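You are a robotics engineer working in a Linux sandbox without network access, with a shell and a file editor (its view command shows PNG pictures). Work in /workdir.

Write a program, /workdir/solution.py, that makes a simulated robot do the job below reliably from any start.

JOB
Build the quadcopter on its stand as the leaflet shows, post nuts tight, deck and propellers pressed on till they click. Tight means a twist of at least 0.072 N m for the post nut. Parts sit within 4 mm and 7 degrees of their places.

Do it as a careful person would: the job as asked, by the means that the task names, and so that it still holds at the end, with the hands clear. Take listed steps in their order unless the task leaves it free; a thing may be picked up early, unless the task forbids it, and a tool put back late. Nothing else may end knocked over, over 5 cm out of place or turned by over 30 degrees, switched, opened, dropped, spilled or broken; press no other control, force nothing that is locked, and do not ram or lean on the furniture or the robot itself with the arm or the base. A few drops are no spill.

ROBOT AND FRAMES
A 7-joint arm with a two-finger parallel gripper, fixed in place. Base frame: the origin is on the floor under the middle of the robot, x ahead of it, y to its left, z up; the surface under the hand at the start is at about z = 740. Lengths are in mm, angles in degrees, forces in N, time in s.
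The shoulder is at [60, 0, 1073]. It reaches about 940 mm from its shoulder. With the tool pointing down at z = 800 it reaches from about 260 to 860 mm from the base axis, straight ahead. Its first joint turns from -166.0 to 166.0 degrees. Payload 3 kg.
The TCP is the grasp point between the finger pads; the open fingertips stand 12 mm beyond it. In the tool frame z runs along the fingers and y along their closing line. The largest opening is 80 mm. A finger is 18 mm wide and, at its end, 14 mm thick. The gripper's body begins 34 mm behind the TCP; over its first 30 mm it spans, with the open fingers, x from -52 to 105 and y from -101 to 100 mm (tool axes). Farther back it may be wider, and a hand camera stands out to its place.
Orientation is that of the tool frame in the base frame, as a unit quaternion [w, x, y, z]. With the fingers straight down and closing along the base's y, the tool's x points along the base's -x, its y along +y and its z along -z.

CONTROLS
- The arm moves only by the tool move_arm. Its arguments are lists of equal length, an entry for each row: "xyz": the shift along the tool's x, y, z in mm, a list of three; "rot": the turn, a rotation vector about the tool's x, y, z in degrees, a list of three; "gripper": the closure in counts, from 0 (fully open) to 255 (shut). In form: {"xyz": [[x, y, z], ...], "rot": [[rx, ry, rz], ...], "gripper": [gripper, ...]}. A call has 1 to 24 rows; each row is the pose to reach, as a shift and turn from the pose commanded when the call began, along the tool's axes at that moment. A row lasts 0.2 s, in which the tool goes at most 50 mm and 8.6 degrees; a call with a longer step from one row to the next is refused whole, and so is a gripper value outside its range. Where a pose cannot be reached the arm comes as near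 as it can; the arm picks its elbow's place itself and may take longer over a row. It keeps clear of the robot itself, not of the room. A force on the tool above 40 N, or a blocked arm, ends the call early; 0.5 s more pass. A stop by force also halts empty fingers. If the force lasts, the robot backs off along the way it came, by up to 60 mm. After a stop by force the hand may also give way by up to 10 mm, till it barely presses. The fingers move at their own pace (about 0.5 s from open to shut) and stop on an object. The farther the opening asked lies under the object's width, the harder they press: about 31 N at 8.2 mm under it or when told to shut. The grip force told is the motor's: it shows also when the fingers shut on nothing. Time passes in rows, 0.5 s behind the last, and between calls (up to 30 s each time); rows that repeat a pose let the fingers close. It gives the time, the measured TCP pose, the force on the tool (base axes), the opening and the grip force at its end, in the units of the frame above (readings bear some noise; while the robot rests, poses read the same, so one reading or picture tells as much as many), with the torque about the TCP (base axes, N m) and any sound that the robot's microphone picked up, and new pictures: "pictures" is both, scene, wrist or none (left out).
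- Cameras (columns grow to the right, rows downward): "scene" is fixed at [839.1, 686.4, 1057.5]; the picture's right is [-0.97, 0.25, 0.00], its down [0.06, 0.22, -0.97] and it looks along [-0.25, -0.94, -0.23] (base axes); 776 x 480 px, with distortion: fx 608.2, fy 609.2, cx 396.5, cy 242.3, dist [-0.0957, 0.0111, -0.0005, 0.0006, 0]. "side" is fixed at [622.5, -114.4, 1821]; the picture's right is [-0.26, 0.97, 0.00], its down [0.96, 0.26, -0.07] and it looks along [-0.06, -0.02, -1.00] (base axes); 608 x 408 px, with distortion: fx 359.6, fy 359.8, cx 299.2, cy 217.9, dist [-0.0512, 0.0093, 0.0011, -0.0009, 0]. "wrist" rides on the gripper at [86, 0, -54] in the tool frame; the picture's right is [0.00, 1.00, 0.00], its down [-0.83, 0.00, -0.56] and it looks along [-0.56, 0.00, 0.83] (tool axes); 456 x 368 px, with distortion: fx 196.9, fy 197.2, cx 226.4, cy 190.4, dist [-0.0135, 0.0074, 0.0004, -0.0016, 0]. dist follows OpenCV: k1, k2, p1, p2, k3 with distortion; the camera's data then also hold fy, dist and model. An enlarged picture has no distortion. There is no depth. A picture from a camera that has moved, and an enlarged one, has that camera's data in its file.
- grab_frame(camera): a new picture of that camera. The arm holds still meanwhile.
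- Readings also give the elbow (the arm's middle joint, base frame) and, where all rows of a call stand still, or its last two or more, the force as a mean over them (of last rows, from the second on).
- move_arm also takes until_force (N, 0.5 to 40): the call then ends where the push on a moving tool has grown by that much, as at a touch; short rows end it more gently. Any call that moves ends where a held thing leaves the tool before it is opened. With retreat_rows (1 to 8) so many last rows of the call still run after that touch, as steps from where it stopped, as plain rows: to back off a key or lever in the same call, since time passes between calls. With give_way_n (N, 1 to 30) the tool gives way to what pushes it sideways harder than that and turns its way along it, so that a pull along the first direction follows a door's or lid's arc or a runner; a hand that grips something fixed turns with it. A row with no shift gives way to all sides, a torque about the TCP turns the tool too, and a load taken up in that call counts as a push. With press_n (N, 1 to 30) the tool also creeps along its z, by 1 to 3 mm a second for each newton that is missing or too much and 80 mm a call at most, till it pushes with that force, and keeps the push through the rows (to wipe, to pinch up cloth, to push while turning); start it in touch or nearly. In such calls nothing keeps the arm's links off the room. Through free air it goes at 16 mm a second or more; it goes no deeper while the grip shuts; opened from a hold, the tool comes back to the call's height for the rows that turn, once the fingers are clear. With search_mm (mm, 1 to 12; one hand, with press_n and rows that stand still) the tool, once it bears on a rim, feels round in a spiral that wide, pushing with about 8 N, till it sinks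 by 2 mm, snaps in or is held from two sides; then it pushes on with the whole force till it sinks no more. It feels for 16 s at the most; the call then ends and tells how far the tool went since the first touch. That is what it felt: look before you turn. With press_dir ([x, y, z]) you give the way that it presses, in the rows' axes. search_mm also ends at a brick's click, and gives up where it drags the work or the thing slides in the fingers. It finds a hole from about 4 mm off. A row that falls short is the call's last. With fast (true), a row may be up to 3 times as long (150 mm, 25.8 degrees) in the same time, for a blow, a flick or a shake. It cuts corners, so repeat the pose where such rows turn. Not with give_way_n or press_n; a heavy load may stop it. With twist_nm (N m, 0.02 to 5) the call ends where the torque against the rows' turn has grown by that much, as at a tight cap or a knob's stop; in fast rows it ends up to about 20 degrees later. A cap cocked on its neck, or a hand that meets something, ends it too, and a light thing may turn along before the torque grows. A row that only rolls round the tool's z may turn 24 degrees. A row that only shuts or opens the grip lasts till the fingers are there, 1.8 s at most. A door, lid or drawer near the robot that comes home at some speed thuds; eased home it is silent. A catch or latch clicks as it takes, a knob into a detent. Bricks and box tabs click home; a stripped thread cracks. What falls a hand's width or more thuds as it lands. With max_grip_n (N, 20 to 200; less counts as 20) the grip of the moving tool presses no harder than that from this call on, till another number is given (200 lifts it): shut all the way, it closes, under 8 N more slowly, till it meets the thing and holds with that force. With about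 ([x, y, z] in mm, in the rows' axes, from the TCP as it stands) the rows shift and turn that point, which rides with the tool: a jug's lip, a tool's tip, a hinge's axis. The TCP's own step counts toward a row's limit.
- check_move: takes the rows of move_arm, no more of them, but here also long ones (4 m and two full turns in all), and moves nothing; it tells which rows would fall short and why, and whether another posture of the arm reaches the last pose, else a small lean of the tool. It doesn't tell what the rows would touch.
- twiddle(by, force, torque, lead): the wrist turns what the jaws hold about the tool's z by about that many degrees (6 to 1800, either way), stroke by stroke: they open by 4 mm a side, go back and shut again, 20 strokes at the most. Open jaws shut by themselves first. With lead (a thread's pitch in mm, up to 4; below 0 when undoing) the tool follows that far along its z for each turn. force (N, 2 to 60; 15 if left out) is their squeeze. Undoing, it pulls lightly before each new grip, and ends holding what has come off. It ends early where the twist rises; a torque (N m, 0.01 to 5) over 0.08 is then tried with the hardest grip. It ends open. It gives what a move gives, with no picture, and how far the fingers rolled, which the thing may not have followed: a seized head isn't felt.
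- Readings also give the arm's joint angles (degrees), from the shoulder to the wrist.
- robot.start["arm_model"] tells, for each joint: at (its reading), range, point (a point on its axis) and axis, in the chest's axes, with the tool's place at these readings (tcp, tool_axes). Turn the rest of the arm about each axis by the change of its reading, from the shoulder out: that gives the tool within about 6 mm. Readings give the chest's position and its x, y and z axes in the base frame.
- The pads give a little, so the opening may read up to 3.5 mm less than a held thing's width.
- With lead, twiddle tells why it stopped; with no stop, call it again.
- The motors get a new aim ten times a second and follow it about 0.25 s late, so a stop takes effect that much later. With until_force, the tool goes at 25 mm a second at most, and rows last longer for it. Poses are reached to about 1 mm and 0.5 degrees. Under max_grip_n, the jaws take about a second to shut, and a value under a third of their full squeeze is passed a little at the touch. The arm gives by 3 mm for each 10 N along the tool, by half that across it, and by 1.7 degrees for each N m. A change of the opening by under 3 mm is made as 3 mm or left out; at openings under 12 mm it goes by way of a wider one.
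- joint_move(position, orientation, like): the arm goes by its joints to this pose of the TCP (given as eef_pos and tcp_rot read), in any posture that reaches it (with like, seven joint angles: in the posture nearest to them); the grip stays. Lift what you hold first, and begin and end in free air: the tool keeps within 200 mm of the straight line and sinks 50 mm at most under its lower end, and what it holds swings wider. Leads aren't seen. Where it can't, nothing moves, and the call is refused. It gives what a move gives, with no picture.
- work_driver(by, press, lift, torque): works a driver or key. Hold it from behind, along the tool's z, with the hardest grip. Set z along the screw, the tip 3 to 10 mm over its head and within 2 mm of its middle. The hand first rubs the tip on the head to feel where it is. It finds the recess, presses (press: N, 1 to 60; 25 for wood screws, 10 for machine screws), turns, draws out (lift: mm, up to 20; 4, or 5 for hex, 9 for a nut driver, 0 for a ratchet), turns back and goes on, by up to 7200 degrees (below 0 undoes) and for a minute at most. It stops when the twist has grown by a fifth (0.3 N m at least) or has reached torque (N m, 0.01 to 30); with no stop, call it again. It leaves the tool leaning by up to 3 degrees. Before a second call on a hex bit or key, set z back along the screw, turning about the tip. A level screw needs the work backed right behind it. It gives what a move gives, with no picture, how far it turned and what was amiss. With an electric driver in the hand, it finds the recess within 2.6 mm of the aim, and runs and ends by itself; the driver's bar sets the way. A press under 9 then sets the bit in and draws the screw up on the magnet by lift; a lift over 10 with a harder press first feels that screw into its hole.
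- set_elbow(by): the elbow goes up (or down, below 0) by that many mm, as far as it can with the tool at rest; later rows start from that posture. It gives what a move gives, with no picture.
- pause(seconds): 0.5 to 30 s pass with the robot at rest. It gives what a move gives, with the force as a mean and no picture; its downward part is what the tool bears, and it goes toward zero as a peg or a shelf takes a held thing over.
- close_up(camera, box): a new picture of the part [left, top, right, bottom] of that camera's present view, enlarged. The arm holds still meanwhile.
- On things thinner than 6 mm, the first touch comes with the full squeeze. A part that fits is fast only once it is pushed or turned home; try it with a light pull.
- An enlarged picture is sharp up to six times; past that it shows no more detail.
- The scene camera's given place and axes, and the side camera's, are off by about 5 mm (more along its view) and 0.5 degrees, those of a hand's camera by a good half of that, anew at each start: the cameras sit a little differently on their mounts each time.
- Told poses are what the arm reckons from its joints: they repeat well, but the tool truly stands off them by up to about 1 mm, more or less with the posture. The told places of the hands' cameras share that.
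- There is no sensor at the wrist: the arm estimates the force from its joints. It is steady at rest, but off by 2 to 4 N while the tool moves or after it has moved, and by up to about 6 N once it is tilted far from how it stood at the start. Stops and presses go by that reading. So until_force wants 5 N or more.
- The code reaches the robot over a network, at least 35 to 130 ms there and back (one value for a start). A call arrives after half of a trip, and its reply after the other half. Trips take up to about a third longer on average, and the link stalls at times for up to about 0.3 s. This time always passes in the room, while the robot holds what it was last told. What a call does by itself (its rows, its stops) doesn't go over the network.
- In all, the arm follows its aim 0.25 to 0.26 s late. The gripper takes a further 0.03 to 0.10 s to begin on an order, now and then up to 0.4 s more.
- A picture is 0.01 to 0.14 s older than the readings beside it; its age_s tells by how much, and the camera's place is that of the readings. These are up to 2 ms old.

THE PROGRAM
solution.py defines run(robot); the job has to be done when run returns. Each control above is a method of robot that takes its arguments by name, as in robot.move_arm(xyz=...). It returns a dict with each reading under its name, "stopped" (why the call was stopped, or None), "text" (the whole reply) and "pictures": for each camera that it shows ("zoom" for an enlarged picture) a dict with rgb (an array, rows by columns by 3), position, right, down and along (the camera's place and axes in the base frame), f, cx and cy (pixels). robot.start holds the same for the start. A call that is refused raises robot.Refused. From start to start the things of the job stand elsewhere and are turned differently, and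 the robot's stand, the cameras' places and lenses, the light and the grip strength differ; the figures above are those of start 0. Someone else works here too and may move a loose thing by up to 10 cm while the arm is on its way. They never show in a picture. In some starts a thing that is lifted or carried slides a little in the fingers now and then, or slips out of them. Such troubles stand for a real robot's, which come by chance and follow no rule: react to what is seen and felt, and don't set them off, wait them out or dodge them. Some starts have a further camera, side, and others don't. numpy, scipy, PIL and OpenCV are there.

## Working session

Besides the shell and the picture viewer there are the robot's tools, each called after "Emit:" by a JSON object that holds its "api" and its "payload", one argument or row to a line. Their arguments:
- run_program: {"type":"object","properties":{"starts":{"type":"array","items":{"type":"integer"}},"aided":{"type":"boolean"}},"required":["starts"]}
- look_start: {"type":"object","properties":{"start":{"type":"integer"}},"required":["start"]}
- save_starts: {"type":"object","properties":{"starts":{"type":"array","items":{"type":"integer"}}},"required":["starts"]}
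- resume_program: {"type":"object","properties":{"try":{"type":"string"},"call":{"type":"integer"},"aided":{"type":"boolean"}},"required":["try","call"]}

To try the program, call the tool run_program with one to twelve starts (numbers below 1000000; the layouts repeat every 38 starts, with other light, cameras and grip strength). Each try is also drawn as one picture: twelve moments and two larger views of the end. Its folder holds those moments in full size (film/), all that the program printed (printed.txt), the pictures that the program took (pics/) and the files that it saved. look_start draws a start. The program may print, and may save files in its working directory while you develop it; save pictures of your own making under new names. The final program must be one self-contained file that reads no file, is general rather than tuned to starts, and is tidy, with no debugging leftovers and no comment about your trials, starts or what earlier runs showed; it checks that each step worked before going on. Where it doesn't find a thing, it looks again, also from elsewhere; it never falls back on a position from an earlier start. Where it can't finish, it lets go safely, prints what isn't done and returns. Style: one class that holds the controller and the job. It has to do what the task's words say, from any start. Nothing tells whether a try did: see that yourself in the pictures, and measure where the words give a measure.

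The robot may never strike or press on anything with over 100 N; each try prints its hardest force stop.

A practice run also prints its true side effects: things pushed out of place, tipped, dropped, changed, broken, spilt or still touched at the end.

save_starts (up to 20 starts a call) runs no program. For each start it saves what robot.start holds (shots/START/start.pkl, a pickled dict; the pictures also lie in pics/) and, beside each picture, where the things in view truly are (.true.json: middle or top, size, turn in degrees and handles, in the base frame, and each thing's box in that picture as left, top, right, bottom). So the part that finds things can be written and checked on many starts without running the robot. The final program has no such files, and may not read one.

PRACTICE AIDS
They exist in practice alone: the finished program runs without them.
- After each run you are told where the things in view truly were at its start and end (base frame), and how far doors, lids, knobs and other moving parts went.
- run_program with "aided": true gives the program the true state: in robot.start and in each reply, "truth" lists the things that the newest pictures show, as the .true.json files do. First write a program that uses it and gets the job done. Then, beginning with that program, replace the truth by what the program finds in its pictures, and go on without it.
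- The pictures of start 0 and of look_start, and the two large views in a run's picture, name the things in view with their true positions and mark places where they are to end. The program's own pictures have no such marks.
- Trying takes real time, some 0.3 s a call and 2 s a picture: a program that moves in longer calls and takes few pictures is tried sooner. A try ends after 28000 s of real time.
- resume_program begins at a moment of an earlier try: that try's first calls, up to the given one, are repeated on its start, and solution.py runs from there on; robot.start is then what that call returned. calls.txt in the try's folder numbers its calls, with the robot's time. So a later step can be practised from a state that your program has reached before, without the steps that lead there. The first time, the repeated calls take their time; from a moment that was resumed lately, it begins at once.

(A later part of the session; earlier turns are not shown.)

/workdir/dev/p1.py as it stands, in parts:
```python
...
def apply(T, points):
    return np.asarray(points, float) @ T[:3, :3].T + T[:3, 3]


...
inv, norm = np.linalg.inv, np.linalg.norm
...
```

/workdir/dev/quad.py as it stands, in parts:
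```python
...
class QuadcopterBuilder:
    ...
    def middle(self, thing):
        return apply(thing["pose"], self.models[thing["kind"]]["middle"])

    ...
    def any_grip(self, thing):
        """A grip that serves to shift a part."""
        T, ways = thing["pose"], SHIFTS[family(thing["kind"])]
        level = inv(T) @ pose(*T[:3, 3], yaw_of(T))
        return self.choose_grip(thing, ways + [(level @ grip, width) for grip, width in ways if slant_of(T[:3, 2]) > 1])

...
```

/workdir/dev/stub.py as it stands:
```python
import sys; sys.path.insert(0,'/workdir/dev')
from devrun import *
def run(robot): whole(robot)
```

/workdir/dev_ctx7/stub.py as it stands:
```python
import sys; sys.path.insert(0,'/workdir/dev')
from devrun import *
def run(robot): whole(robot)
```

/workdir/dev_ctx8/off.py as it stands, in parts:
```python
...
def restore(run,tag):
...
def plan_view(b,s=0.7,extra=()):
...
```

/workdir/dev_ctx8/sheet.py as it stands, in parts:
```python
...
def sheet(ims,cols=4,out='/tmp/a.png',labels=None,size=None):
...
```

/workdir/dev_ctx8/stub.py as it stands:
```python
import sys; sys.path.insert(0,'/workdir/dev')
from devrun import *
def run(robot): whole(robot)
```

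```bash
cd /workdir; cat > /tmp/t19.py <<'E'
from off import *
np.set_printoptions(precision=1,suppress=True,linewidth=200)
ims=[]
for tag in ('ready','9'):
    b=restore('024_start30',tag); b.balked=[]; ims.append(plan_view(b,0.6))
    for t in b.loose:
        if 'nut' in t['kind']: print(tag,t['kind'],apply(inv(b.stand),b.middle(t)),round(norm(b.middle(t)[:2]-b.shoulder[:2])),b.any_grip(t) is not None)
sheet(ims,2)
E
dev/py /tmp/t19.py; grep -n "INSTALL\|lying nut\|DRAG\|SETBACK" runs/024_start30/log.txt | sed -n '/INSTALL nut/,/INSTALL camera/p' | cut -c1-140 | head -40
```

```text
ready lying nut [ 39.9 137.2   6.3] 485 True
ready lying nut [ 108.1 -188.8    3.1] 583 True
ready lying nut [119.2 176.5   6.5] 400 True
ready lying nut [-121.5   88.1    8.9] 653 False
9 lying nut [-238.2  279.4    6.6] 756 True
121:[429 t556] == INSTALL nut
122:[437 t565] locate lying nut [ 114.3  -189.28   -0.25] yaw -168.7 tilt 0.1 moved 3.2 fits 20 shown 0.95 o056
123:[437 t565] grasp lying nut grip [ 1.24 -0.   15.42] yaw 180 lean 15 w 14 o 24
125:[450 t581]   held lying nut w 13.2 d [-0.    0.04 -0.01] dp [-0.42 -0.1  -0.19] fits 1 shown 0.86 o057 
126:[454 t585]   held lying nut w 13.2 d [ 0.    0.   -0.02] dp [ 0.   -0.01 -0.01] fits 1 shown 0.92 o058 
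128:[458 t594] set down lying nut [ 117.92 -194.85    0.01] yaw -169.0 tilt 0.1
129:[464 t600] locate lying nut [ 117.11 -192.71    0.52] yaw -168.4 tilt 0.1 moved 2.3 fits 19 shown 0.77 o059
130:[464 t600] grasp lying nut grip [ 6.12  0.   15.65] yaw -0 lean 45 w 14 o 24
132:[478 t616]   held lying nut w 12.9 d [-0.12 -0.04  0.07] dp [ 0.23 -0.22  0.27] fits 1 shown 0.87 o060 
153:[528 t807] == INSTALL nut
154:[534 t816] locate lying nut [ 45.36 133.68   0.2 ] yaw 147.5 tilt 0.1 moved 0.5 fits 3 shown 0.88 o069
155:[534 t816] grasp lying nut grip [-0.   0.  13.5] yaw -0 lean 0 w 14 o 24
157:[546 t828]   held lying nut w 13.0 d [-0.    0.01 -0.02] dp [ 0.26 -0.08  0.03] fits 1 shown 0.94 o070 
158:[553 t837]   held lying nut w 13.0 d [ 0.    0.01 -0.  ] dp [-0.01  0.01  0.01] fits 1 shown 1.00 o071 
160:[556 t845] set down lying nut [  53.97 -195.18    0.01] yaw -172.2 tilt 0.1
161:[562 t852] locate lying nut [  53.28 -194.24    1.01] yaw -172.8 tilt 0.1 moved 1.6 fits 19 shown 0.87 o072
162:[562 t852] grasp lying nut grip [ 6.12  0.   15.65] yaw -0 lean 45 w 14 o 24
164:[575 t866]   held lying nut w 12.9 d [-0.01 -0.04 -0.01] dp [ 0.22 -0.13  0.36] fits 1 shown 0.85 o073 
187:[627 t1072] == INSTALL nut
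188:[635 t1079] locate lying nut [ 87.42 158.31  -0.55] yaw -11.3 tilt 0.1 moved 31.4 fits 20 shown 0.94 o082
189:[635 t1079] grasp lying nut grip [-3.21 -0.   16.39] yaw 180 lean 30 w 14 o 24
191:[647 t1092]   held lying nut w 12.8 d [ 0.05  0.01 -0.12] dp [ 0.06 -0.18  0.03] fits 1 shown 0.90 o083 
192:[652 t1098]   held lying nut w 12.8 d [ 0.02  0.   -0.04] dp [-0.01  0.01 -0.  ] fits 1 shown 0.89 o084 
194:[656 t1107] set down lying nut [ 76.04 183.45  -0.  ] yaw 49.0 tilt 0.1
195:[662 t1113] locate lying nut [ 76.26 183.07   0.09] yaw 49.4 tilt 0.1 moved 0.4 fits 19 shown 0.82 o085
196:[662 t1113] grasp lying nut grip [ 6.12  0.   15.65] yaw -0 lean 45 w 14 o 24
198:[676 t1129]   held lying nut w 12.9 d [-0.03  0.08  0.02] dp [-0.26 -0.03 -0.33] fits 1 shown 0.83 o086 
219:[728 t1323] == INSTALL nut
220:[735 t1332] locate lying nut [-232.02  281.09   -1.23] yaw -165.3 tilt 0.1 moved 0.9 fits 9 shown 0.94 o095
221:[735 t1332] grasp lying nut grip [-0.   0.  13.5] yaw -0 lean 0 w 14 o 24
223:[747 t1344]   held lying nut w 13.0 d [-0.   -0.05 -0.02] dp [ 0.2  -0.11  0.01] fits 1 shown 0.92 o096 
224:[754 t1352]   held lying nut w 13.0 d [ 0.   -0.02  0.  ] dp [-0.05  0.01 -0.02] fits 1 shown 0.92 o097 
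226:[757 t1360] set down lying nut [ -16.53 -189.99   -0.01] yaw -84.9 tilt 0.1
227:[763 t1366] locate lying nut [ -17.83 -189.79    0.28] yaw -84.7 tilt 0.1 moved 1.3 fits 10 shown 0.88 o098
228:[763 t1366] grasp lying nut grip [ 6.12  0.   15.65] yaw -0 lean 45 w 14 o 24
230:[775 t1379]   held lying nut w 12.9 d [-0.03  0.1  -0.  ] dp [-0.3  -0.18 -0.4 ] fits 1 shown 0.81 o099 
253:[825 t1585] == INSTALL camera
```

View /tmp/a.png

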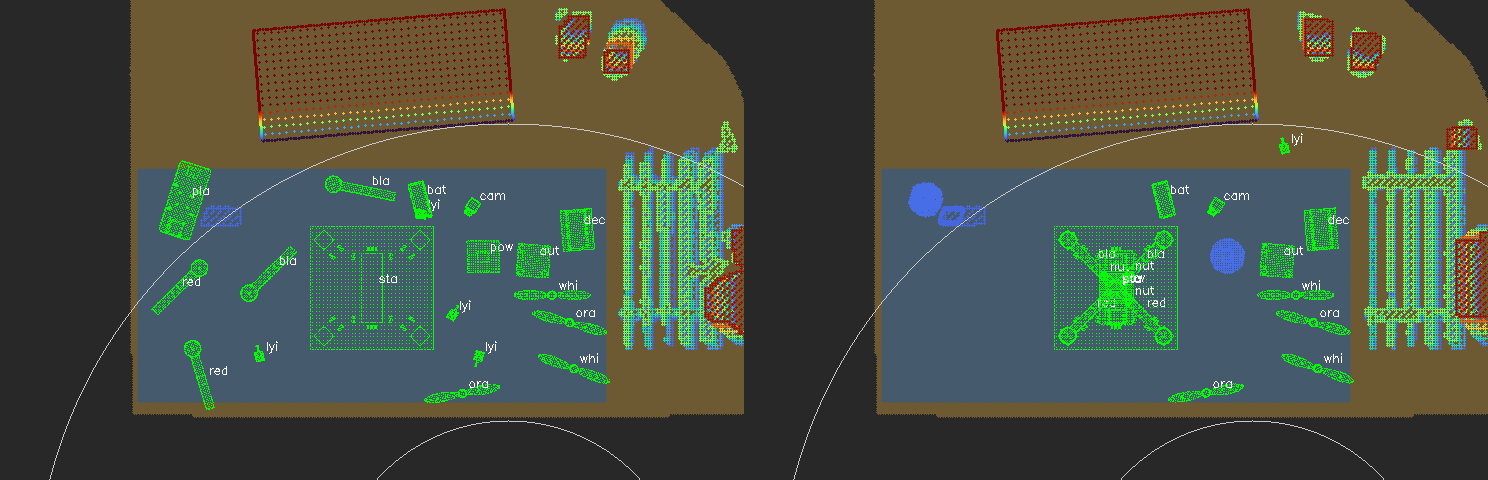

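```bash
cd /workdir; awk 'length>120' dev/quad.py; cp dev/stub.py solution.py
```

```text
(no output)
```

Emit:
{"api": "run_program", "payload": {
  "starts": [92,84,86,93,59,79,83,85,62,64,68,95]
}}

```text
start 92: the program ran to its end; ended at 2012 s after 1116 calls; force stops 0; side effects: none; picture: runs/026_start92/film.png
truly, at the start (base frame, mm): frame plate middle [3.0, 675.0, 749.0], turned -129.0 degrees; red motor arm middle [155.0, 403.0, 755.0], turned 14.0 degrees; red motor arm middle [-17.0, 371.0, 755.0], turned -119.0 degrees; black motor arm middle [311.0, 319.0, 755.0], turned 150.0 degrees; black motor arm middle [114.0, 523.0, 755.0], turned -176.0 degrees; power board middle [500.0, 513.0, 752.0], turned 0.0 degrees; autopilot board middle [578.0, 519.0, 753.0], turned 113.0 degrees; flight camera middle [629.0, 662.0, 751.0], turned 107.0 degrees; small battery middle [388.0, 618.0, 753.0], turned 150.0 degrees; post nut middle [648.0, 303.0, 747.0], turned 57.0 degrees; post nut middle [215.0, 333.0, 747.0], turned 166.0 degrees; post nut middle [452.0, 351.0, 747.0], turned 150.0 degrees; post nut middle [274.0, 617.0, 747.0], turned -117.0 degrees; battery deck middle [481.0, 616.0, 748.0], turned -179.0 degrees; orange propeller middle [615.0, 354.0, 747.0], turned 0.0 degrees; white propeller middle [549.0, 303.0, 747.0], turned -22.0 degrees
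truly, at the end (base frame, mm): frame plate middle [316.0, 459.0, 770.0], turned 0.0 degrees; red motor arm middle [268.0, 411.0, 779.0], turned -135.0 degrees; red motor arm middle [363.0, 411.0, 779.0], turned -45.0 degrees; black motor arm middle [267.0, 507.0, 779.0], turned 135.0 degrees; black motor arm middle [363.0, 507.0, 779.0], turned 45.0 degrees; power board middle [316.0, 458.0, 771.0], turned -90.0 degrees; autopilot board middle [316.0, 458.0, 790.0], turned 0.0 degrees; flight camera middle [316.0, 406.0, 774.0], turned 0.0 degrees; small battery middle [316.0, 458.0, 812.0], turned 180.0 degrees; post nut middle [336.0, 439.0, 785.0], turned -109.0 degrees; post nut middle [296.0, 439.0, 785.0], turned -126.0 degrees; post nut middle [296.0, 479.0, 785.0], turned -91.0 degrees; post nut middle [336.0, 479.0, 785.0], turned 172.0 degrees; battery deck middle [316.0, 459.0, 803.0], turned -180.0 degrees; orange propeller middle [236.0, 378.0, 794.0], turned -135.0 degrees; white propeller middle [235.0, 539.0, 794.0], turned 135.0 degrees
The quadcopter is built.

start 84: the program ran to its end; ended at 502 s after 428 calls; force stops 0; side effects: none; picture: runs/026_start84/film.png
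truly, at the start (base frame, mm): frame plate middle [795.0, -10.0, 758.0], turned 126.0 degrees; red motor arm middle [734.0, 131.0, 755.0], turned -34.0 degrees; red motor arm middle [543.0, -16.0, 755.0], turned -53.0 degrees; black motor arm middle [607.0, 62.0, 755.0], turned 22.0 degrees; black motor arm middle [678.0, -7.0, 755.0], turned 55.0 degrees; power board middle [403.0, -325.0, 752.0], turned -129.0 degrees; autopilot board middle [340.0, -396.0, 753.0], turned -48.0 degrees; flight camera middle [572.0, -248.0, 751.0], turned 25.0 degrees; small battery middle [499.0, -567.0, 753.0], turned -108.0 degrees; post nut middle [498.0, -349.0, 747.0], turned 14.0 degrees; post nut middle [325.0, -186.0, 747.0], turned -9.0 degrees; post nut middle [643.0, -270.0, 747.0], turned 90.0 degrees; post nut middle [404.0, -87.0, 747.0], turned -154.0 degrees; battery deck middle [298.0, -490.0, 748.0], turned 21.0 degrees; orange propeller middle [229.0, -338.0, 747.0], turned 173.0 degrees; white propeller middle [388.0, -39.0, 747.0], turned -145.0 degrees
truly, at the end (base frame, mm): frame plate middle [491.0, -158.0, 769.0], turned -135.0 degrees; red motor arm middle [424.0, -158.0, 779.0], turned -180.0 degrees; red motor arm middle [488.0, -106.0, 790.0], turned 85.0 degrees; black motor arm middle [607.0, 62.0, 755.0], turned 22.0 degrees; black motor arm middle [678.0, -7.0, 755.0], turned 55.0 degrees; power board middle [403.0, -325.0, 752.0], turned -129.0 degrees; autopilot board middle [340.0, -396.0, 753.0], turned -48.0 degrees; flight camera middle [572.0, -248.0, 751.0], turned 25.0 degrees; small battery middle [499.0, -567.0, 753.0], turned -108.0 degrees; post nut middle [498.0, -349.0, 747.0], turned 14.0 degrees; post nut middle [325.0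, -186.0, 747.0], turned -9.0 degrees; post nut middle [643.0, -270.0, 747.0], turned 90.0 degrees; post nut middle [585.0, 161.0, 747.0], turned -83.0 degrees; battery deck middle [298.0, -490.0, 748.0], turned 21.0 degrees; orange propeller middle [229.0, -338.0, 747.0], turned 173.0 degrees; white propeller middle [388.0, -39.0, 747.0], turned -145.0 degrees
setback: the red arm has moved
setback: the red arm slipped out of the fingers
setback: the red arm does not look as it should
setback: no red arm is to be seen
setback: no red arm is to be seen
setback: no red arm is to be seen
setback: no red arm is to be seen
setback: no red arm is to be seen
setback: no red arm is to be seen
Giving up: the red arm could not be fitted
Not fitted: 1 x red arm, 2 x black arm, 1 x power board, 4 x nut, 1 x camera, 1 x autopilot, 1 x deck, 1 x battery, 2 x white propeller, 2 x orange propeller

start 86: the program ran to its end; ended at 2254 s after 1284 calls; force stops 0; side effects: none; picture: runs/026_start86/film.png
truly, at the start (base frame, mm): frame plate middle [176.0, 768.0, 749.0], turned 34.0 degrees; red motor arm middle [-109.0, 756.0, 755.0], turned 44.0 degrees; red motor arm middle [-27.0, 556.0, 755.0], turned -49.0 degrees; black motor arm middle [-20.0, 696.0, 755.0], turned 112.0 degrees; black motor arm middle [108.0, 673.0, 755.0], turned 44.0 degrees; power board middle [355.0, 432.0, 752.0], turned -39.0 degrees; autopilot board middle [418.0, 372.0, 753.0], turned 29.0 degrees; flight camera middle [316.0, 481.0, 751.0], turned -120.0 degrees; small battery middle [415.0, 563.0, 753.0], turned -130.0 degrees; post nut middle [317.0, 573.0, 747.0], turned 172.0 degrees; post nut middle [281.0, 647.0, 747.0], turned -154.0 degrees; post nut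 middle [135.0, 629.0, 747.0], turned -109.0 degrees; post nut middle [373.0, 501.0, 747.0], turned 11.0 degrees; battery deck middle [622.0, 504.0, 748.0], turned 141.0 degrees; orange propeller middle [309.0, 352.0, 747.0], turned -23.0 degrees; white propeller middle [302.0, 229.0, 747.0], turned 127.0 degrees
truly, at the end (base frame, mm): frame plate middle [193.0, 526.0, 770.0], turned -45.0 degrees; red motor arm middle [125.0, 525.0, 779.0], turned -179.0 degrees; red motor arm middle [193.0, 458.0, 779.0], turned -90.0 degrees; black motor arm middle [260.0, 526.0, 779.0], turned 0.0 degrees; black motor arm middle [192.0, 594.0, 779.0], turned 90.0 degrees; power board middle [192.0, 526.0, 771.0], turned -135.0 degrees; autopilot board middle [193.0, 525.0, 790.0], turned -46.0 degrees; flight camera middle [156.0, 488.0, 774.0], turned -45.0 degrees; small battery middle [193.0, 525.0, 812.0], turned -45.0 degrees; post nut middle [193.0, 554.0, 785.0], turned -47.0 degrees; post nut middle [221.0, 526.0, 785.0], turned 137.0 degrees; post nut middle [165.0, 525.0, 785.0], turned -51.0 degrees; post nut middle [193.0, 497.0, 785.0], turned -80.0 degrees; battery deck middle [193.0, 526.0, 803.0], turned 135.0 degrees; orange propeller middle [306.0, 526.0, 794.0], turned -179.0 degrees; white propeller middle [193.0, 412.0, 794.0], turned 90.0 degrees
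setback: the nut slipped out of the fingers
setback: the white propeller does not look as it should
The quadcopter is built.

start 93: the program ran to its end; ended at 2181 s after 1187 calls; force stops 0; side effects: none; picture: runs/026_start93/film.png
truly, at the start (base frame, mm): frame plate middle [652.0, 528.0, 758.0], turned 15.0 degrees; red motor arm middle [518.0, 411.0, 755.0], turned 169.0 degrees; red motor arm middle [332.0, 473.0, 755.0], turned 87.0 degrees; black motor arm middle [438.0, 583.0, 755.0], turned -75.0 degrees; black motor arm middle [598.0, 643.0, 755.0], turned 6.0 degrees; power board middle [563.0, 100.0, 752.0], turned -90.0 degrees; autopilot board middle [563.0, 15.0, 753.0], turned 0.0 degrees; flight camera middle [367.0, 213.0, 751.0], turned -109.0 degrees; small battery middle [739.0, 19.0, 753.0], turned -135.0 degrees; post nut middle [337.0, 104.0, 747.0], turned 38.0 degrees; post nut middle [358.0, 328.0, 747.0], turned 131.0 degrees; post nut middle [770.0, -71.0, 747.0], turned -102.0 degrees; post nut middle [429.0, 116.0, 747.0], turned -129.0 degrees; battery deck middle [457.0, -75.0, 748.0], turned -41.0 degrees; orange propeller middle [409.0, 35.0, 747.0], turned -15.0 degrees; white propeller middle [421.0, 161.0, 747.0], turned 6.0 degrees
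truly, at the end (base frame, mm): frame plate middle [508.0, 285.0, 770.0], turned -90.0 degrees; red motor arm middle [460.0, 333.0, 779.0], turned 136.0 degrees; red motor arm middle [460.0, 237.0, 779.0], turned -135.0 degrees; black motor arm middle [556.0, 238.0, 779.0], turned -45.0 degrees; black motor arm middle [557.0, 334.0, 779.0], turned 46.0 degrees; power board middle [509.0, 286.0, 771.0], turned 0.0 degrees; autopilot board middle [508.0, 285.0, 790.0], turned -90.0 degrees; flight camera middle [456.0, 285.0, 774.0], turned -90.0 degrees; small battery middle [508.0, 285.0, 812.0], turned -89.0 degrees; post nut middle [488.0, 265.0, 785.0], turned -89.0 degrees; post nut middle [528.0, 305.0, 785.0], turned -146.0 degrees; post nut middle [488.0, 305.0, 785.0], turned -129.0 degrees; post nut middle [528.0, 265.0, 785.0], turned -126.0 degrees; battery deck middle [508.0, 285.0, 803.0], turned -90.0 degrees; orange propeller middle [428.0, 365.0, 794.0], turned 136.0 degrees; white propeller middle [588.0, 366.0, 794.0], turned 46.0 degrees
setback: the battery slipped out of the fingers
The quadcopter is built.

start 59: the program ran to its end; ended at 2158 s after 1192 calls; force stops 0; side effects: none; picture: runs/026_start59/film.png
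truly, at the start (base frame, mm): frame plate middle [579.0, 506.0, 759.0], turned -3.0 degrees; red motor arm middle [335.0, 355.0, 755.0], turned -175.0 degrees; red motor arm middle [427.0, 504.0, 755.0], turned 162.0 degrees; black motor arm middle [601.0, 359.0, 755.0], turned -7.0 degrees; black motor arm middle [530.0, 602.0, 755.0], turned 4.0 degrees; power board middle [522.0, 51.0, 752.0], turned -89.0 degrees; autopilot board middle [506.0, -34.0, 753.0], turned 0.0 degrees; flight camera middle [585.0, -90.0, 751.0], turned 170.0 degrees; small battery middle [643.0, 126.0, 753.0], turned -165.0 degrees; post nut middle [307.0, 157.0, 747.0], turned -19.0 degrees; post nut middle [335.0, 51.0, 747.0], turned -167.0 degrees; post nut middle [573.0, 157.0, 748.0], turned 1.0 degrees; post nut middle [361.0, 128.0, 749.0], turned -63.0 degrees; battery deck middle [615.0, 18.0, 748.0], turned 172.0 degrees; orange propeller middle [360.0, -79.0, 747.0], turned -84.0 degrees; white propeller middle [281.0, -3.0, 747.0], turned -93.0 degrees
truly, at the end (base frame, mm): frame plate middle [458.0, 235.0, 770.0], turned -90.0 degrees; red motor arm middle [410.0, 284.0, 779.0], turned 135.0 degrees; red motor arm middle [411.0, 188.0, 779.0], turned -135.0 degrees; black motor arm middle [506.0, 188.0, 779.0], turned -45.0 degrees; black motor arm middle [506.0, 284.0, 779.0], turned 45.0 degrees; power board middle [458.0, 236.0, 771.0], turned 180.0 degrees; autopilot board middle [458.0, 235.0, 791.0], turned -90.0 degrees; flight camera middle [405.0, 235.0, 774.0], turned -90.0 degrees; small battery middle [458.0, 236.0, 812.0], turned -91.0 degrees; post nut middle [438.0, 256.0, 785.0], turned 149.0 degrees; post nut middle [478.0, 215.0, 785.0],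 turned 173.0 degrees; post nut middle [478.0, 255.0, 785.0], turned -98.0 degrees; post nut middle [438.0, 216.0, 786.0], turned -55.0 degrees; battery deck middle [458.0, 235.0, 803.0], turned -90.0 degrees; orange propeller middle [538.0, 156.0, 794.0], turned 135.0 degrees; white propeller middle [538.0, 316.0, 794.0], turned 45.0 degrees
setback: the lying nut has moved
The quadcopter is built.

start 79: the program ran to its end; ended at 2579 s after 1472 calls; force stops 1, the hardest at 40 N; side effects: none; picture: runs/026_start79/film.png
truly, at the start (base frame, mm): frame plate middle [754.0, 546.0, 758.0], turned 27.0 degrees; red motor arm middle [581.0, 504.0, 755.0], turned 117.0 degrees; red motor arm middle [496.0, 503.0, 755.0], turned 107.0 degrees; black motor arm middle [669.0, 647.0, 755.0], turned -176.0 degrees; black motor arm middle [739.0, 383.0, 755.0], turned -70.0 degrees; power board middle [654.0, 94.0, 752.0], turned -86.0 degrees; autopilot board middle [663.0, 15.0, 753.0], turned 0.0 degrees; flight camera middle [662.0, 161.0, 751.0], turned -88.0 degrees; small battery middle [743.0, 139.0, 753.0], turned 27.0 degrees; post nut middle [556.0, 415.0, 747.0], turned 23.0 degrees; post nut middle [600.0, 174.0, 747.0], turned -16.0 degrees; post nut middle [728.0, -4.0, 747.0], turned -39.0 degrees; post nut middle [747.0, 237.0, 747.0], turned 15.0 degrees; battery deck middle [676.0, -94.0, 748.0], turned -95.0 degrees; orange propeller middle [447.0, 200.0, 747.0], turned 162.0 degrees; white propeller middle [481.0, 48.0, 747.0], turned 91.0 degrees
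truly, at the end (base frame, mm): frame plate middle [608.0, 286.0, 770.0], turned -90.0 degrees; red motor arm middle [560.0, 238.0, 779.0], turned -135.0 degrees; red motor arm middle [560.0, 334.0, 779.0], turned 135.0 degrees; black motor arm middle [656.0, 334.0, 779.0], turned 45.0 degrees; black motor arm middle [656.0, 238.0, 779.0], turned -45.0 degrees; power board middle [608.0, 286.0, 771.0], turned -90.0 degrees; autopilot board middle [609.0, 285.0, 790.0], turned -90.0 degrees; flight camera middle [556.0, 286.0, 774.0], turned -90.0 degrees; small battery middle [609.0, 286.0, 812.0], turned -90.0 degrees; post nut middle [588.0, 266.0, 785.0], turned -103.0 degrees; post nut middle [588.0, 306.0, 785.0], turned -128.0 degrees; post nut middle [628.0, 306.0, 785.0], turned 178.0 degrees; post nut middle [628.0, 266.0, 785.0], turned -37.0 degrees; battery deck middle [608.0, 286.0, 803.0], turned 90.0 degrees; orange propeller middle [528.0, 366.0, 794.0], turned -45.0 degrees; white propeller middle [529.0, 205.0, 794.0], turned 45.0 degrees
setback: the fingers did not get the lying nut
setback: the fingers did not get the lying nut
setback: the fingers did not get the lying nut
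setback: the plate slipped out of the fingers
setback: the black arm slipped out of the fingers
setback: the nut slipped out of the fingers
setback: the lying nut slipped out of the fingers
The quadcopter is built.

start 83: the program ran to its end; ended at 2240 s after 1230 calls; force stops 1, the hardest at 40 N; side effects: none; picture: runs/026_start83/film.png
truly, at the start (base frame, mm): frame plate middle [356.0, 478.0, 749.0], turned 111.0 degrees; red motor arm middle [569.0, 678.0, 755.0], turned -177.0 degrees; red motor arm middle [298.0, 627.0, 755.0], turned 94.0 degrees; black motor arm middle [380.0, 636.0, 755.0], turned -109.0 degrees; black motor arm middle [606.0, 542.0, 755.0], turned 72.0 degrees; power board middle [508.0, 156.0, 752.0], turned -92.0 degrees; autopilot board middle [513.0, 65.0, 753.0], turned 0.0 degrees; flight camera middle [619.0, 334.0, 751.0], turned -110.0 degrees; small battery middle [718.0, -23.0, 753.0], turned 69.0 degrees; post nut middle [324.0, 259.0, 747.0], turned -145.0 degrees; post nut middle [620.0, 52.0, 747.0], turned 171.0 degrees; post nut middle [601.0, 234.0, 747.0], turned -43.0 degrees; post nut middle [568.0, 323.0, 747.0], turned -73.0 degrees; battery deck middle [502.0, -27.0, 748.0], turned -174.0 degrees; orange propeller middle [570.0, 12.0, 747.0], turned -91.0 degrees; white propeller middle [358.0, -15.0, 747.0], turned 46.0 degrees
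truly, at the end (base frame, mm): frame plate middle [459.0, 335.0, 770.0], turned -90.0 degrees; red motor arm middle [411.0, 383.0, 779.0], turned 135.0 degrees; red motor arm middle [410.0, 287.0, 779.0], turned -135.0 degrees; black motor arm middle [507.0, 287.0, 779.0], turned -45.0 degrees; black motor arm middle [507.0, 384.0, 779.0], turned 45.0 degrees; power board middle [459.0, 335.0, 771.0], turned 180.0 degrees; autopilot board middle [459.0, 336.0, 790.0], turned -90.0 degrees; flight camera middle [406.0, 336.0, 774.0], turned -90.0 degrees; small battery middle [458.0, 336.0, 812.0], turned -90.0 degrees; post nut middle [439.0, 355.0, 785.0], turned -96.0 degrees; post nut middle [439.0, 315.0, 785.0], turned -107.0 degrees; post nut middle [479.0, 355.0, 785.0], turned -127.0 degrees; post nut middle [479.0, 315.0, 785.0], turned -128.0 degrees; battery deck middle [459.0, 335.0, 803.0], turned 91.0 degrees; orange propeller middle [539.0, 255.0, 794.0], turned 135.0 degrees; white propeller middle [378.0, 255.0, 794.0], turned 45.0 degrees
setback: the fingers did not get the lying nut
setback: the lying nut slipped out of the fingers
setback: the red arm has moved
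The quadcopter is built.

start 85: the program ran to its end; ended at 2070 s after 1145 calls; force stops 1, the hardest at 40 N; side effects: none; picture: runs/026_start85/film.png
truly, at the start (base frame, mm): frame plate middle [272.0, 765.0, 759.0], turned 50.0 degrees; red motor arm middle [134.0, 695.0, 755.0], turned 137.0 degrees; red motor arm middle [31.0, 600.0, 755.0], turned 121.0 degrees; black motor arm middle [137.0, 617.0, 755.0], turned -50.0 degrees; black motor arm middle [181.0, 728.0, 755.0], turned 131.0 degrees; power board middle [504.0, 433.0, 752.0], turned -45.0 degrees; autopilot board middle [564.0, 367.0, 753.0], turned 40.0 degrees; flight camera middle [405.0, 410.0, 751.0], turned -77.0 degrees; small battery middle [683.0, 499.0, 753.0], turned 67.0 degrees; post nut middle [347.0, 375.0, 748.0], turned -46.0 degrees; post nut middle [245.0, 450.0, 747.0], turned -45.0 degrees; post nut middle [588.0, 448.0, 747.0], turned 161.0 degrees; post nut middle [350.0, 268.0, 747.0], turned -8.0 degrees; battery deck middle [629.0, 308.0, 748.0], turned -83.0 degrees; orange propeller middle [203.0, 418.0, 747.0], turned -31.0 degrees; white propeller middle [425.0, 267.0, 747.0], turned 123.0 degrees
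truly, at the end (base frame, mm): frame plate middle [335.0, 526.0, 770.0], turned -45.0 degrees; red motor arm middle [266.0, 526.0, 779.0], turned 180.0 degrees; red motor arm middle [334.0, 458.0, 779.0], turned -91.0 degrees; black motor arm middle [402.0, 526.0, 779.0], turned 0.0 degrees; black motor arm middle [334.0, 593.0, 779.0], turned 90.0 degrees; power board middle [334.0, 526.0, 771.0], turned 45.0 degrees; autopilot board middle [335.0, 526.0, 790.0], turned -45.0 degrees; flight camera middle [298.0, 489.0, 774.0], turned -45.0 degrees; small battery middle [334.0, 526.0, 812.0], turned 135.0 degrees; post nut middle [335.0, 554.0, 785.0], turned -90.0 degrees; post nut middle [363.0, 526.0, 785.0], turned -125.0 degrees; post nut middle [306.0, 526.0, 785.0], turned -94.0 degrees; post nut middle [334.0, 498.0, 785.0], turned -113.0 degrees; battery deck middle [335.0, 526.0, 803.0], turned -45.0 degrees; orange propeller middle [221.0, 526.0, 794.0], turned 0.0 degrees; white propeller middle [334.0, 413.0, 794.0], turned 91.0 degrees
The quadcopter is built.

start 62: the program ran to its end; ended at 719 s after 570 calls; force stops 0; side effects: none; picture: runs/026_start62/film.png
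truly, at the start (base frame, mm): frame plate middle [250.0, 740.0, 749.0], turned 124.0 degrees; red motor arm middle [42.0, 538.0, 755.0], turned 137.0 degrees; red motor arm middle [-97.0, 698.0, 755.0], turned -129.0 degrees; black motor arm middle [29.0, 687.0, 755.0], turned 117.0 degrees; black motor arm middle [70.0, 779.0, 755.0], turned 108.0 degrees; power board middle [426.0, 438.0, 752.0], turned -45.0 degrees; autopilot board middle [493.0, 384.0, 753.0], turned 31.0 degrees; flight camera middle [359.0, 392.0, 751.0], turned -160.0 degrees; small battery middle [551.0, 426.0, 753.0], turned -148.0 degrees; post nut middle [406.0, 566.0, 747.0], turned 124.0 degrees; post nut middle [295.0, 259.0, 747.0], turned -106.0 degrees; post nut middle [104.0, 568.0, 747.0], turned -76.0 degrees; post nut middle [312.0, 349.0, 747.0], turned 170.0 degrees; battery deck middle [580.0, 312.0, 748.0], turned -58.0 degrees; orange propeller middle [418.0, 154.0, 747.0], turned 161.0 degrees; white propeller middle [194.0, 377.0, 747.0], turned 133.0 degrees
truly, at the end (base frame, mm): frame plate middle [263.0, 526.0, 769.0], turned -45.0 degrees; red motor arm middle [263.0, 457.0, 779.0], turned -90.0 degrees; red motor arm middle [196.0, 525.0, 779.0], turned -179.0 degrees; black motor arm middle [331.0, 526.0, 779.0], turned 0.0 degrees; black motor arm middle [199.0, 665.0, 754.0], turned 93.0 degrees; power board middle [426.0, 438.0, 752.0], turned -45.0 degrees; autopilot board middle [493.0, 384.0, 753.0], turned 31.0 degrees; flight camera middle [359.0, 392.0, 751.0], turned -160.0 degrees; small battery middle [551.0, 426.0, 753.0], turned -148.0 degrees; post nut middle [406.0, 566.0, 747.0], turned 124.0 degrees; post nut middle [295.0, 259.0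, 747.0], turned -106.0 degrees; post nut middle [104.0, 568.0, 747.0], turned -76.0 degrees; post nut middle [312.0, 349.0, 747.0], turned 170.0 degrees; battery deck middle [580.0, 312.0, 748.0], turned -58.0 degrees; orange propeller middle [418.0, 154.0, 747.0], turned 161.0 degrees; white propeller middle [194.0, 377.0, 747.0], turned 133.0 degrees
setback: the plate slipped out of the fingers
setback: the plate slipped out of the fingers
setback: the fingers met something beside the plate
setback: the black arm slipped out of the fingers
setback: the black arm does not look as it should
setback: the black arm does not look as it should
setback: the black arm does not look as it should
setback: the black arm does not look as it should
setback: the black arm does not look as it should
setback: the black arm does not look as it should
setback: no black arm is to be seen
Giving up: the black arm could not be fitted
Not fitted: 1 x black arm, 1 x power board, 4 x nut, 1 x camera, 1 x autopilot, 1 x deck, 1 x battery, 2 x white propeller, 2 x orange propeller

start 64: the program ran to its end; ended at 2100 s after 1175 calls; force stops 0; side effects: none; picture: runs/026_start64/film.png
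truly, at the start (base frame, mm): frame plate middle [670.0, 568.0, 749.0], turned -177.0 degrees; red motor arm middle [431.0, 527.0, 755.0], turned -102.0 degrees; red motor arm middle [323.0, 522.0, 755.0], turned -91.0 degrees; black motor arm middle [374.0, 539.0, 755.0], turned 91.0 degrees; black motor arm middle [552.0, 500.0, 755.0], turned 94.0 degrees; power board middle [505.0, 91.0, 752.0], turned -95.0 degrees; autopilot board middle [507.0, 14.0, 753.0], turned 1.0 degrees; flight camera middle [343.0, 122.0, 751.0], turned -32.0 degrees; small battery middle [695.0, -65.0, 753.0], turned 109.0 degrees; post nut middle [298.0, 321.0, 747.0], turned 19.0 degrees; post nut middle [648.0, 22.0, 747.0], turned 83.0 degrees; post nut middle [332.0, 252.0, 747.0], turned -52.0 degrees; post nut middle [405.0, -65.0, 747.0], turned -105.0 degrees; battery deck middle [591.0, -75.0, 748.0], turned 4.0 degrees; orange propeller middle [351.0, 21.0, 747.0], turned -93.0 degrees; white propeller middle [288.0, 5.0, 747.0], turned -95.0 degrees
truly, at the end (base frame, mm): frame plate middle [458.0, 285.0, 770.0], turned -90.0 degrees; red motor arm middle [410.0, 238.0, 779.0], turned -135.0 degrees; red motor arm middle [410.0, 334.0, 779.0], turned 135.0 degrees; black motor arm middle [506.0, 238.0, 779.0], turned -45.0 degrees; black motor arm middle [506.0, 333.0, 779.0], turned 45.0 degrees; power board middle [458.0, 286.0, 771.0], turned -90.0 degrees; autopilot board middle [458.0, 285.0, 790.0], turned -90.0 degrees; flight camera middle [405.0, 285.0, 774.0], turned -90.0 degrees; small battery middle [458.0, 286.0, 812.0], turned 90.0 degrees; post nut middle [438.0, 305.0, 785.0], turned -111.0 degrees; post nut middle [478.0, 305.0, 785.0], turned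 -94.0 degrees; post nut middle [438.0, 265.0, 785.0], turned -90.0 degrees; post nut middle [478.0, 265.0, 785.0], turned -109.0 degrees; battery deck middle [458.0, 285.0, 803.0], turned 90.0 degrees; orange propeller middle [538.0, 206.0, 794.0], turned -45.0 degrees; white propeller middle [538.0, 365.0, 794.0], turned 45.0 degrees
setback: the plate slipped out of the fingers
The quadcopter is built.

start 68: the program ran to its end; ended at 2084 s after 1131 calls; force stops 0; side effects: none; picture: runs/026_start68/film.png
truly, at the start (base frame, mm): frame plate middle [145.0, 852.0, 757.0], turned -63.0 degrees; red motor arm middle [-41.0, 626.0, 755.0], turned 62.0 degrees; red motor arm middle [39.0, 753.0, 755.0], turned -1.0 degrees; black motor arm middle [158.0, 664.0, 755.0], turned 179.0 degrees; black motor arm middle [366.0, 655.0, 755.0], turned 123.0 degrees; power board middle [432.0, 431.0, 752.0], turned -44.0 degrees; autopilot board middle [486.0, 367.0, 753.0], turned 41.0 degrees; flight camera middle [476.0, 503.0, 751.0], turned -78.0 degrees; small battery middle [424.0, 573.0, 753.0], turned 149.0 degrees; post nut middle [53.0, 584.0, 747.0], turned -124.0 degrees; post nut middle [630.0, 496.0, 747.0], turned -120.0 degrees; post nut middle [304.0, 317.0, 747.0], turned 27.0 degrees; post nut middle [333.0, 400.0, 747.0], turned -167.0 degrees; battery deck middle [574.0, 352.0, 748.0], turned 140.0 degrees; orange propeller middle [246.0, 295.0, 747.0], turned -35.0 degrees; white propeller middle [407.0, 193.0, 747.0], turned -65.0 degrees
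truly, at the end (base frame, mm): frame plate middle [264.0, 526.0, 770.0], turned -45.0 degrees; red motor arm middle [264.0, 459.0, 779.0], turned -90.0 degrees; red motor arm middle [196.0, 526.0, 779.0], turned -180.0 degrees; black motor arm middle [332.0, 526.0, 779.0], turned 0.0 degrees; black motor arm middle [264.0, 594.0, 779.0], turned 90.0 degrees; power board middle [263.0, 527.0, 771.0], turned -135.0 degrees; autopilot board middle [264.0, 526.0, 790.0], turned -45.0 degrees; flight camera middle [227.0, 488.0, 774.0], turned -45.0 degrees; small battery middle [263.0, 526.0, 812.0], turned -45.0 degrees; post nut middle [264.0, 554.0, 785.0], turned -63.0 degrees; post nut middle [236.0, 526.0, 785.0], turned -80.0 degrees; post nut middle [292.0, 526.0, 785.0], turned -89.0 degrees; post nut middle [264.0, 498.0, 785.0], turned -46.0 degrees; battery deck middle [264.0, 526.0, 803.0], turned -45.0 degrees; orange propeller middle [150.0, 526.0, 794.0], turned -179.0 degrees; white propeller middle [264.0, 640.0, 794.0], turned -90.0 degrees
setback: no place to look from
setback: no place to look from
setback: no place to look from
The quadcopter is built.

start 95: the program ran to its end; ended at 2141 s after 1167 calls; force stops 0; side effects: none; picture: runs/026_start95/film.png
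truly, at the start (base frame, mm): frame plate middle [506.0, 523.0, 749.0], turned 133.0 degrees; red motor arm middle [271.0, 211.0, 755.0], turned 140.0 degrees; red motor arm middle [426.0, 256.0, 755.0], turned -140.0 degrees; black motor arm middle [317.0, 330.0, 755.0], turned 130.0 degrees; black motor arm middle [386.0, 514.0, 755.0], turned -124.0 degrees; power board middle [716.0, 80.0, 752.0], turned -45.0 degrees; autopilot board middle [776.0, 20.0, 753.0], turned 45.0 degrees; flight camera middle [687.0, 25.0, 751.0], turned 84.0 degrees; small battery middle [585.0, 323.0, 753.0], turned -85.0 degrees; post nut middle [700.0, -107.0, 747.0], turned 128.0 degrees; post nut middle [615.0, -52.0, 747.0], turned 3.0 degrees; post nut middle [844.0, -88.0, 747.0], turned 12.0 degrees; post nut middle [525.0, -71.0, 747.0], turned -148.0 degrees; battery deck middle [785.0, 142.0, 748.0], turned -111.0 degrees; orange propeller middle [602.0, 35.0, 747.0], turned -153.0 degrees; white propeller middle [663.0, -158.0, 747.0], turned -20.0 degrees
truly, at the end (base frame, mm): frame plate middle [547.0, 172.0, 770.0], turned -45.0 degrees; red motor arm middle [547.0, 104.0, 779.0], turned -90.0 degrees; red motor arm middle [479.0, 172.0, 779.0], turned 180.0 degrees; black motor arm middle [615.0, 172.0, 779.0], turned 0.0 degrees; black motor arm middle [547.0, 240.0, 779.0], turned 90.0 degrees; power board middle [547.0, 172.0, 771.0], turned -134.0 degrees; autopilot board middle [548.0, 172.0, 790.0], turned -45.0 degrees; flight camera middle [510.0, 135.0, 774.0], turned -45.0 degrees; small battery middle [547.0, 172.0, 812.0], turned 135.0 degrees; post nut middle [576.0, 172.0, 785.0], turned -169.0 degrees; post nut middle [547.0, 200.0, 785.0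], turned -91.0 degrees; post nut middle [519.0, 172.0, 785.0], turned -96.0 degrees; battery deck middle [547.0, 172.0, 803.0], turned 135.0 degrees; orange propeller middle [434.0, 172.0, 794.0], turned 0.0 degrees; white propeller middle [547.0, 285.0, 794.0], turned -89.0 degrees; white propeller middle [547.0, 59.0, 794.0], turned -90.0 degrees
The quadcopter is built.
```

```bash
cd /workdir; sed -n '/INSTALL red arm/,$p' runs/026_start84/log.txt | grep -v SAVE | sed -n '18,52p' | cut -c1-200; echo; tac runs/026_start62/log.txt | sed '/INSTALL black arm/q' | tac | grep -v SAVE | head -40 | cut -c1-200
```

```text
[188 t243] grasp red arm grip [-0.   0.  13.2] yaw -0 lean 0 w 14.2 o 24.20000000000016
[198 t259]   descend left -0.07 err [-0.09 -0.33  0.07  0.05  0.1  -0.23] F [0.1 0.  2.2]
[201 t262]   held red arm w 12.8 d [-0.03 -0.43  0.04] dp [-0.13 -0.09 -0.14] fits 1 shown 0.76 o021 
[203 t267]    STOP: the held thing left the tool; the commanded pose is now the measured one F [0.6 1.2 0.1] w 0.0 at [ 41.32 -41.53  96.73] yaw -135.1 tilt 0.2
[204 t269] SETBACK the red arm slipped out of the fingers
[214 t278] locate red arm [ 28.34 -33.89  -0.  ] yaw -41.1 tilt 0.2 moved 14.9 fits 10 shown 0.32 o022
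[214 t278] SETBACK the red arm does not look as it should
[215 t279] SURVEY ('red arm',)
[242 t304]   surveyed 15
[242 t304] SETBACK no red arm is to be seen
[243 t308] SURVEY ['plate', 'red arm', 'black arm', 'power board', 'nut', 'lying nut', 'camera', 'autopilot', 'deck', 'battery', 'white propeller', 'orange propeller']
[268 t330]   surveyed 15
[268 t330] SURVEY ('red arm',)
[293 t361]   surveyed 15
[293 t361] SETBACK no red arm is to be seen
[294 t364] SURVEY ('red arm',)
[321 t391]   surveyed 15
[321 t391] SETBACK no red arm is to be seen
[322 t394] SURVEY ('red arm',)
[347 t416]   surveyed 15
[347 t416] SETBACK no red arm is to be seen
[348 t419] SURVEY ['plate', 'red arm', 'black arm', 'power board', 'nut', 'lying nut', 'camera', 'autopilot', 'deck', 'battery', 'white propeller', 'orange propeller']
[373 t441]   surveyed 15
[373 t441] SURVEY ('red arm',)
[400 t473]   surveyed 15
[400 t473] SETBACK no red arm is to be seen
[401 t476] SURVEY ('red arm',)
[426 t499]   surveyed 15
[426 t499] SETBACK no red arm is to be seen
[428 t502] END 2 None

[324 t436] == INSTALL black arm
[330 t444] locate black arm [ -37.71 -308.63   -0.2 ] yaw -116.9 tilt 0.2 moved 1.6 fits 11 shown 0.80 o036
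[330 t444] grasp black arm grip [-0.   0.  13.2] yaw -0 lean 0 w 14.2 o 24.20000000000016
[341 t462]   descend left 0.57 err [-0.13  0.26 -0.57  0.37 -0.27 -0.12] F [-0.7  0.2  2.8]
[344 t465]   held black arm w 12.8 d [ 0.02 -0.35  0.04] dp [ 0.27 -0.25 -0.06] fits 43 shown 0.69 o037 
[347 t469]    STOP: the held thing left the tool; the commanded pose is now the measured one F [ 0.3 -1.   0.7] w 0.0 at [ -63.24 -135.3    86.82] yaw 135.1 tilt 0.2
[348 t471] SETBACK the black arm slipped out of the fingers
[360 t484] locate black arm [ -49.32 -120.52   -0.07] yaw -128.9 tilt 0.2 moved 19.7 fits 10 shown 0.31 o038
[360 t484] SETBACK the black arm does not look as it should
[361 t485] SURVEY ('black arm',)
[388 t512]   surveyed 14
[399 t528] locate black arm [-174.28  496.42   -1.1 ] yaw 0.1 tilt 0.2 moved 52.1 fits 10 shown 0.25 o039
[399 t528] SETBACK the black arm does not look as it should
[400 t529] SURVEY ['plate', 'red arm', 'black arm', 'power board', 'nut', 'lying nut', 'camera', 'autopilot', 'deck', 'battery', 'white propeller', 'orange propeller']
[427 t560]   surveyed 14
[436 t576] locate black arm [ -55.43 -133.17   -0.08] yaw -133.9 tilt 0.2 moved 7.2 fits 10 shown 0.35 o040
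[436 t576] SETBACK the black arm does not look as it should
[437 t577] SURVEY ('black arm',)
[463 t602]   surveyed 14
[472 t613] locate black arm [ -74.52 -149.41   -0.13] yaw 49.1 tilt 0.2 moved 7.0 fits 10 shown 0.34 o041
[472 t613] SETBACK the black arm does not look as it should
[473 t614] SURVEY ('black arm',)
[497 t637]   surveyed 14
[506 t647] locate black arm [ -65.84 -138.72   -0.11] yaw 49.1 tilt 0.2 moved 10.5 fits 10 shown 0.30 o042
[506 t647] SETBACK the black arm does not look as it should
[507 t648] SURVEY ['plate', 'red arm', 'black arm', 'power board', 'nut', 'lying nut', 'camera', 'autopilot', 'deck', 'battery', 'white propeller', 'orange propeller']
[532 t673]   surveyed 14
[541 t688] locate black arm [ -73.46 -148.34   -0.13] yaw 49.1 tilt 0.2 moved 5.9 fits 10 shown 0.31 o043
[541 t688] SETBACK the black arm does not look as it should
[542 t689] SURVEY ('black arm',)
[568 t715]   surveyed 13
[568 t715] SETBACK no black arm is to be seen
[570 t719] END 4 None
```

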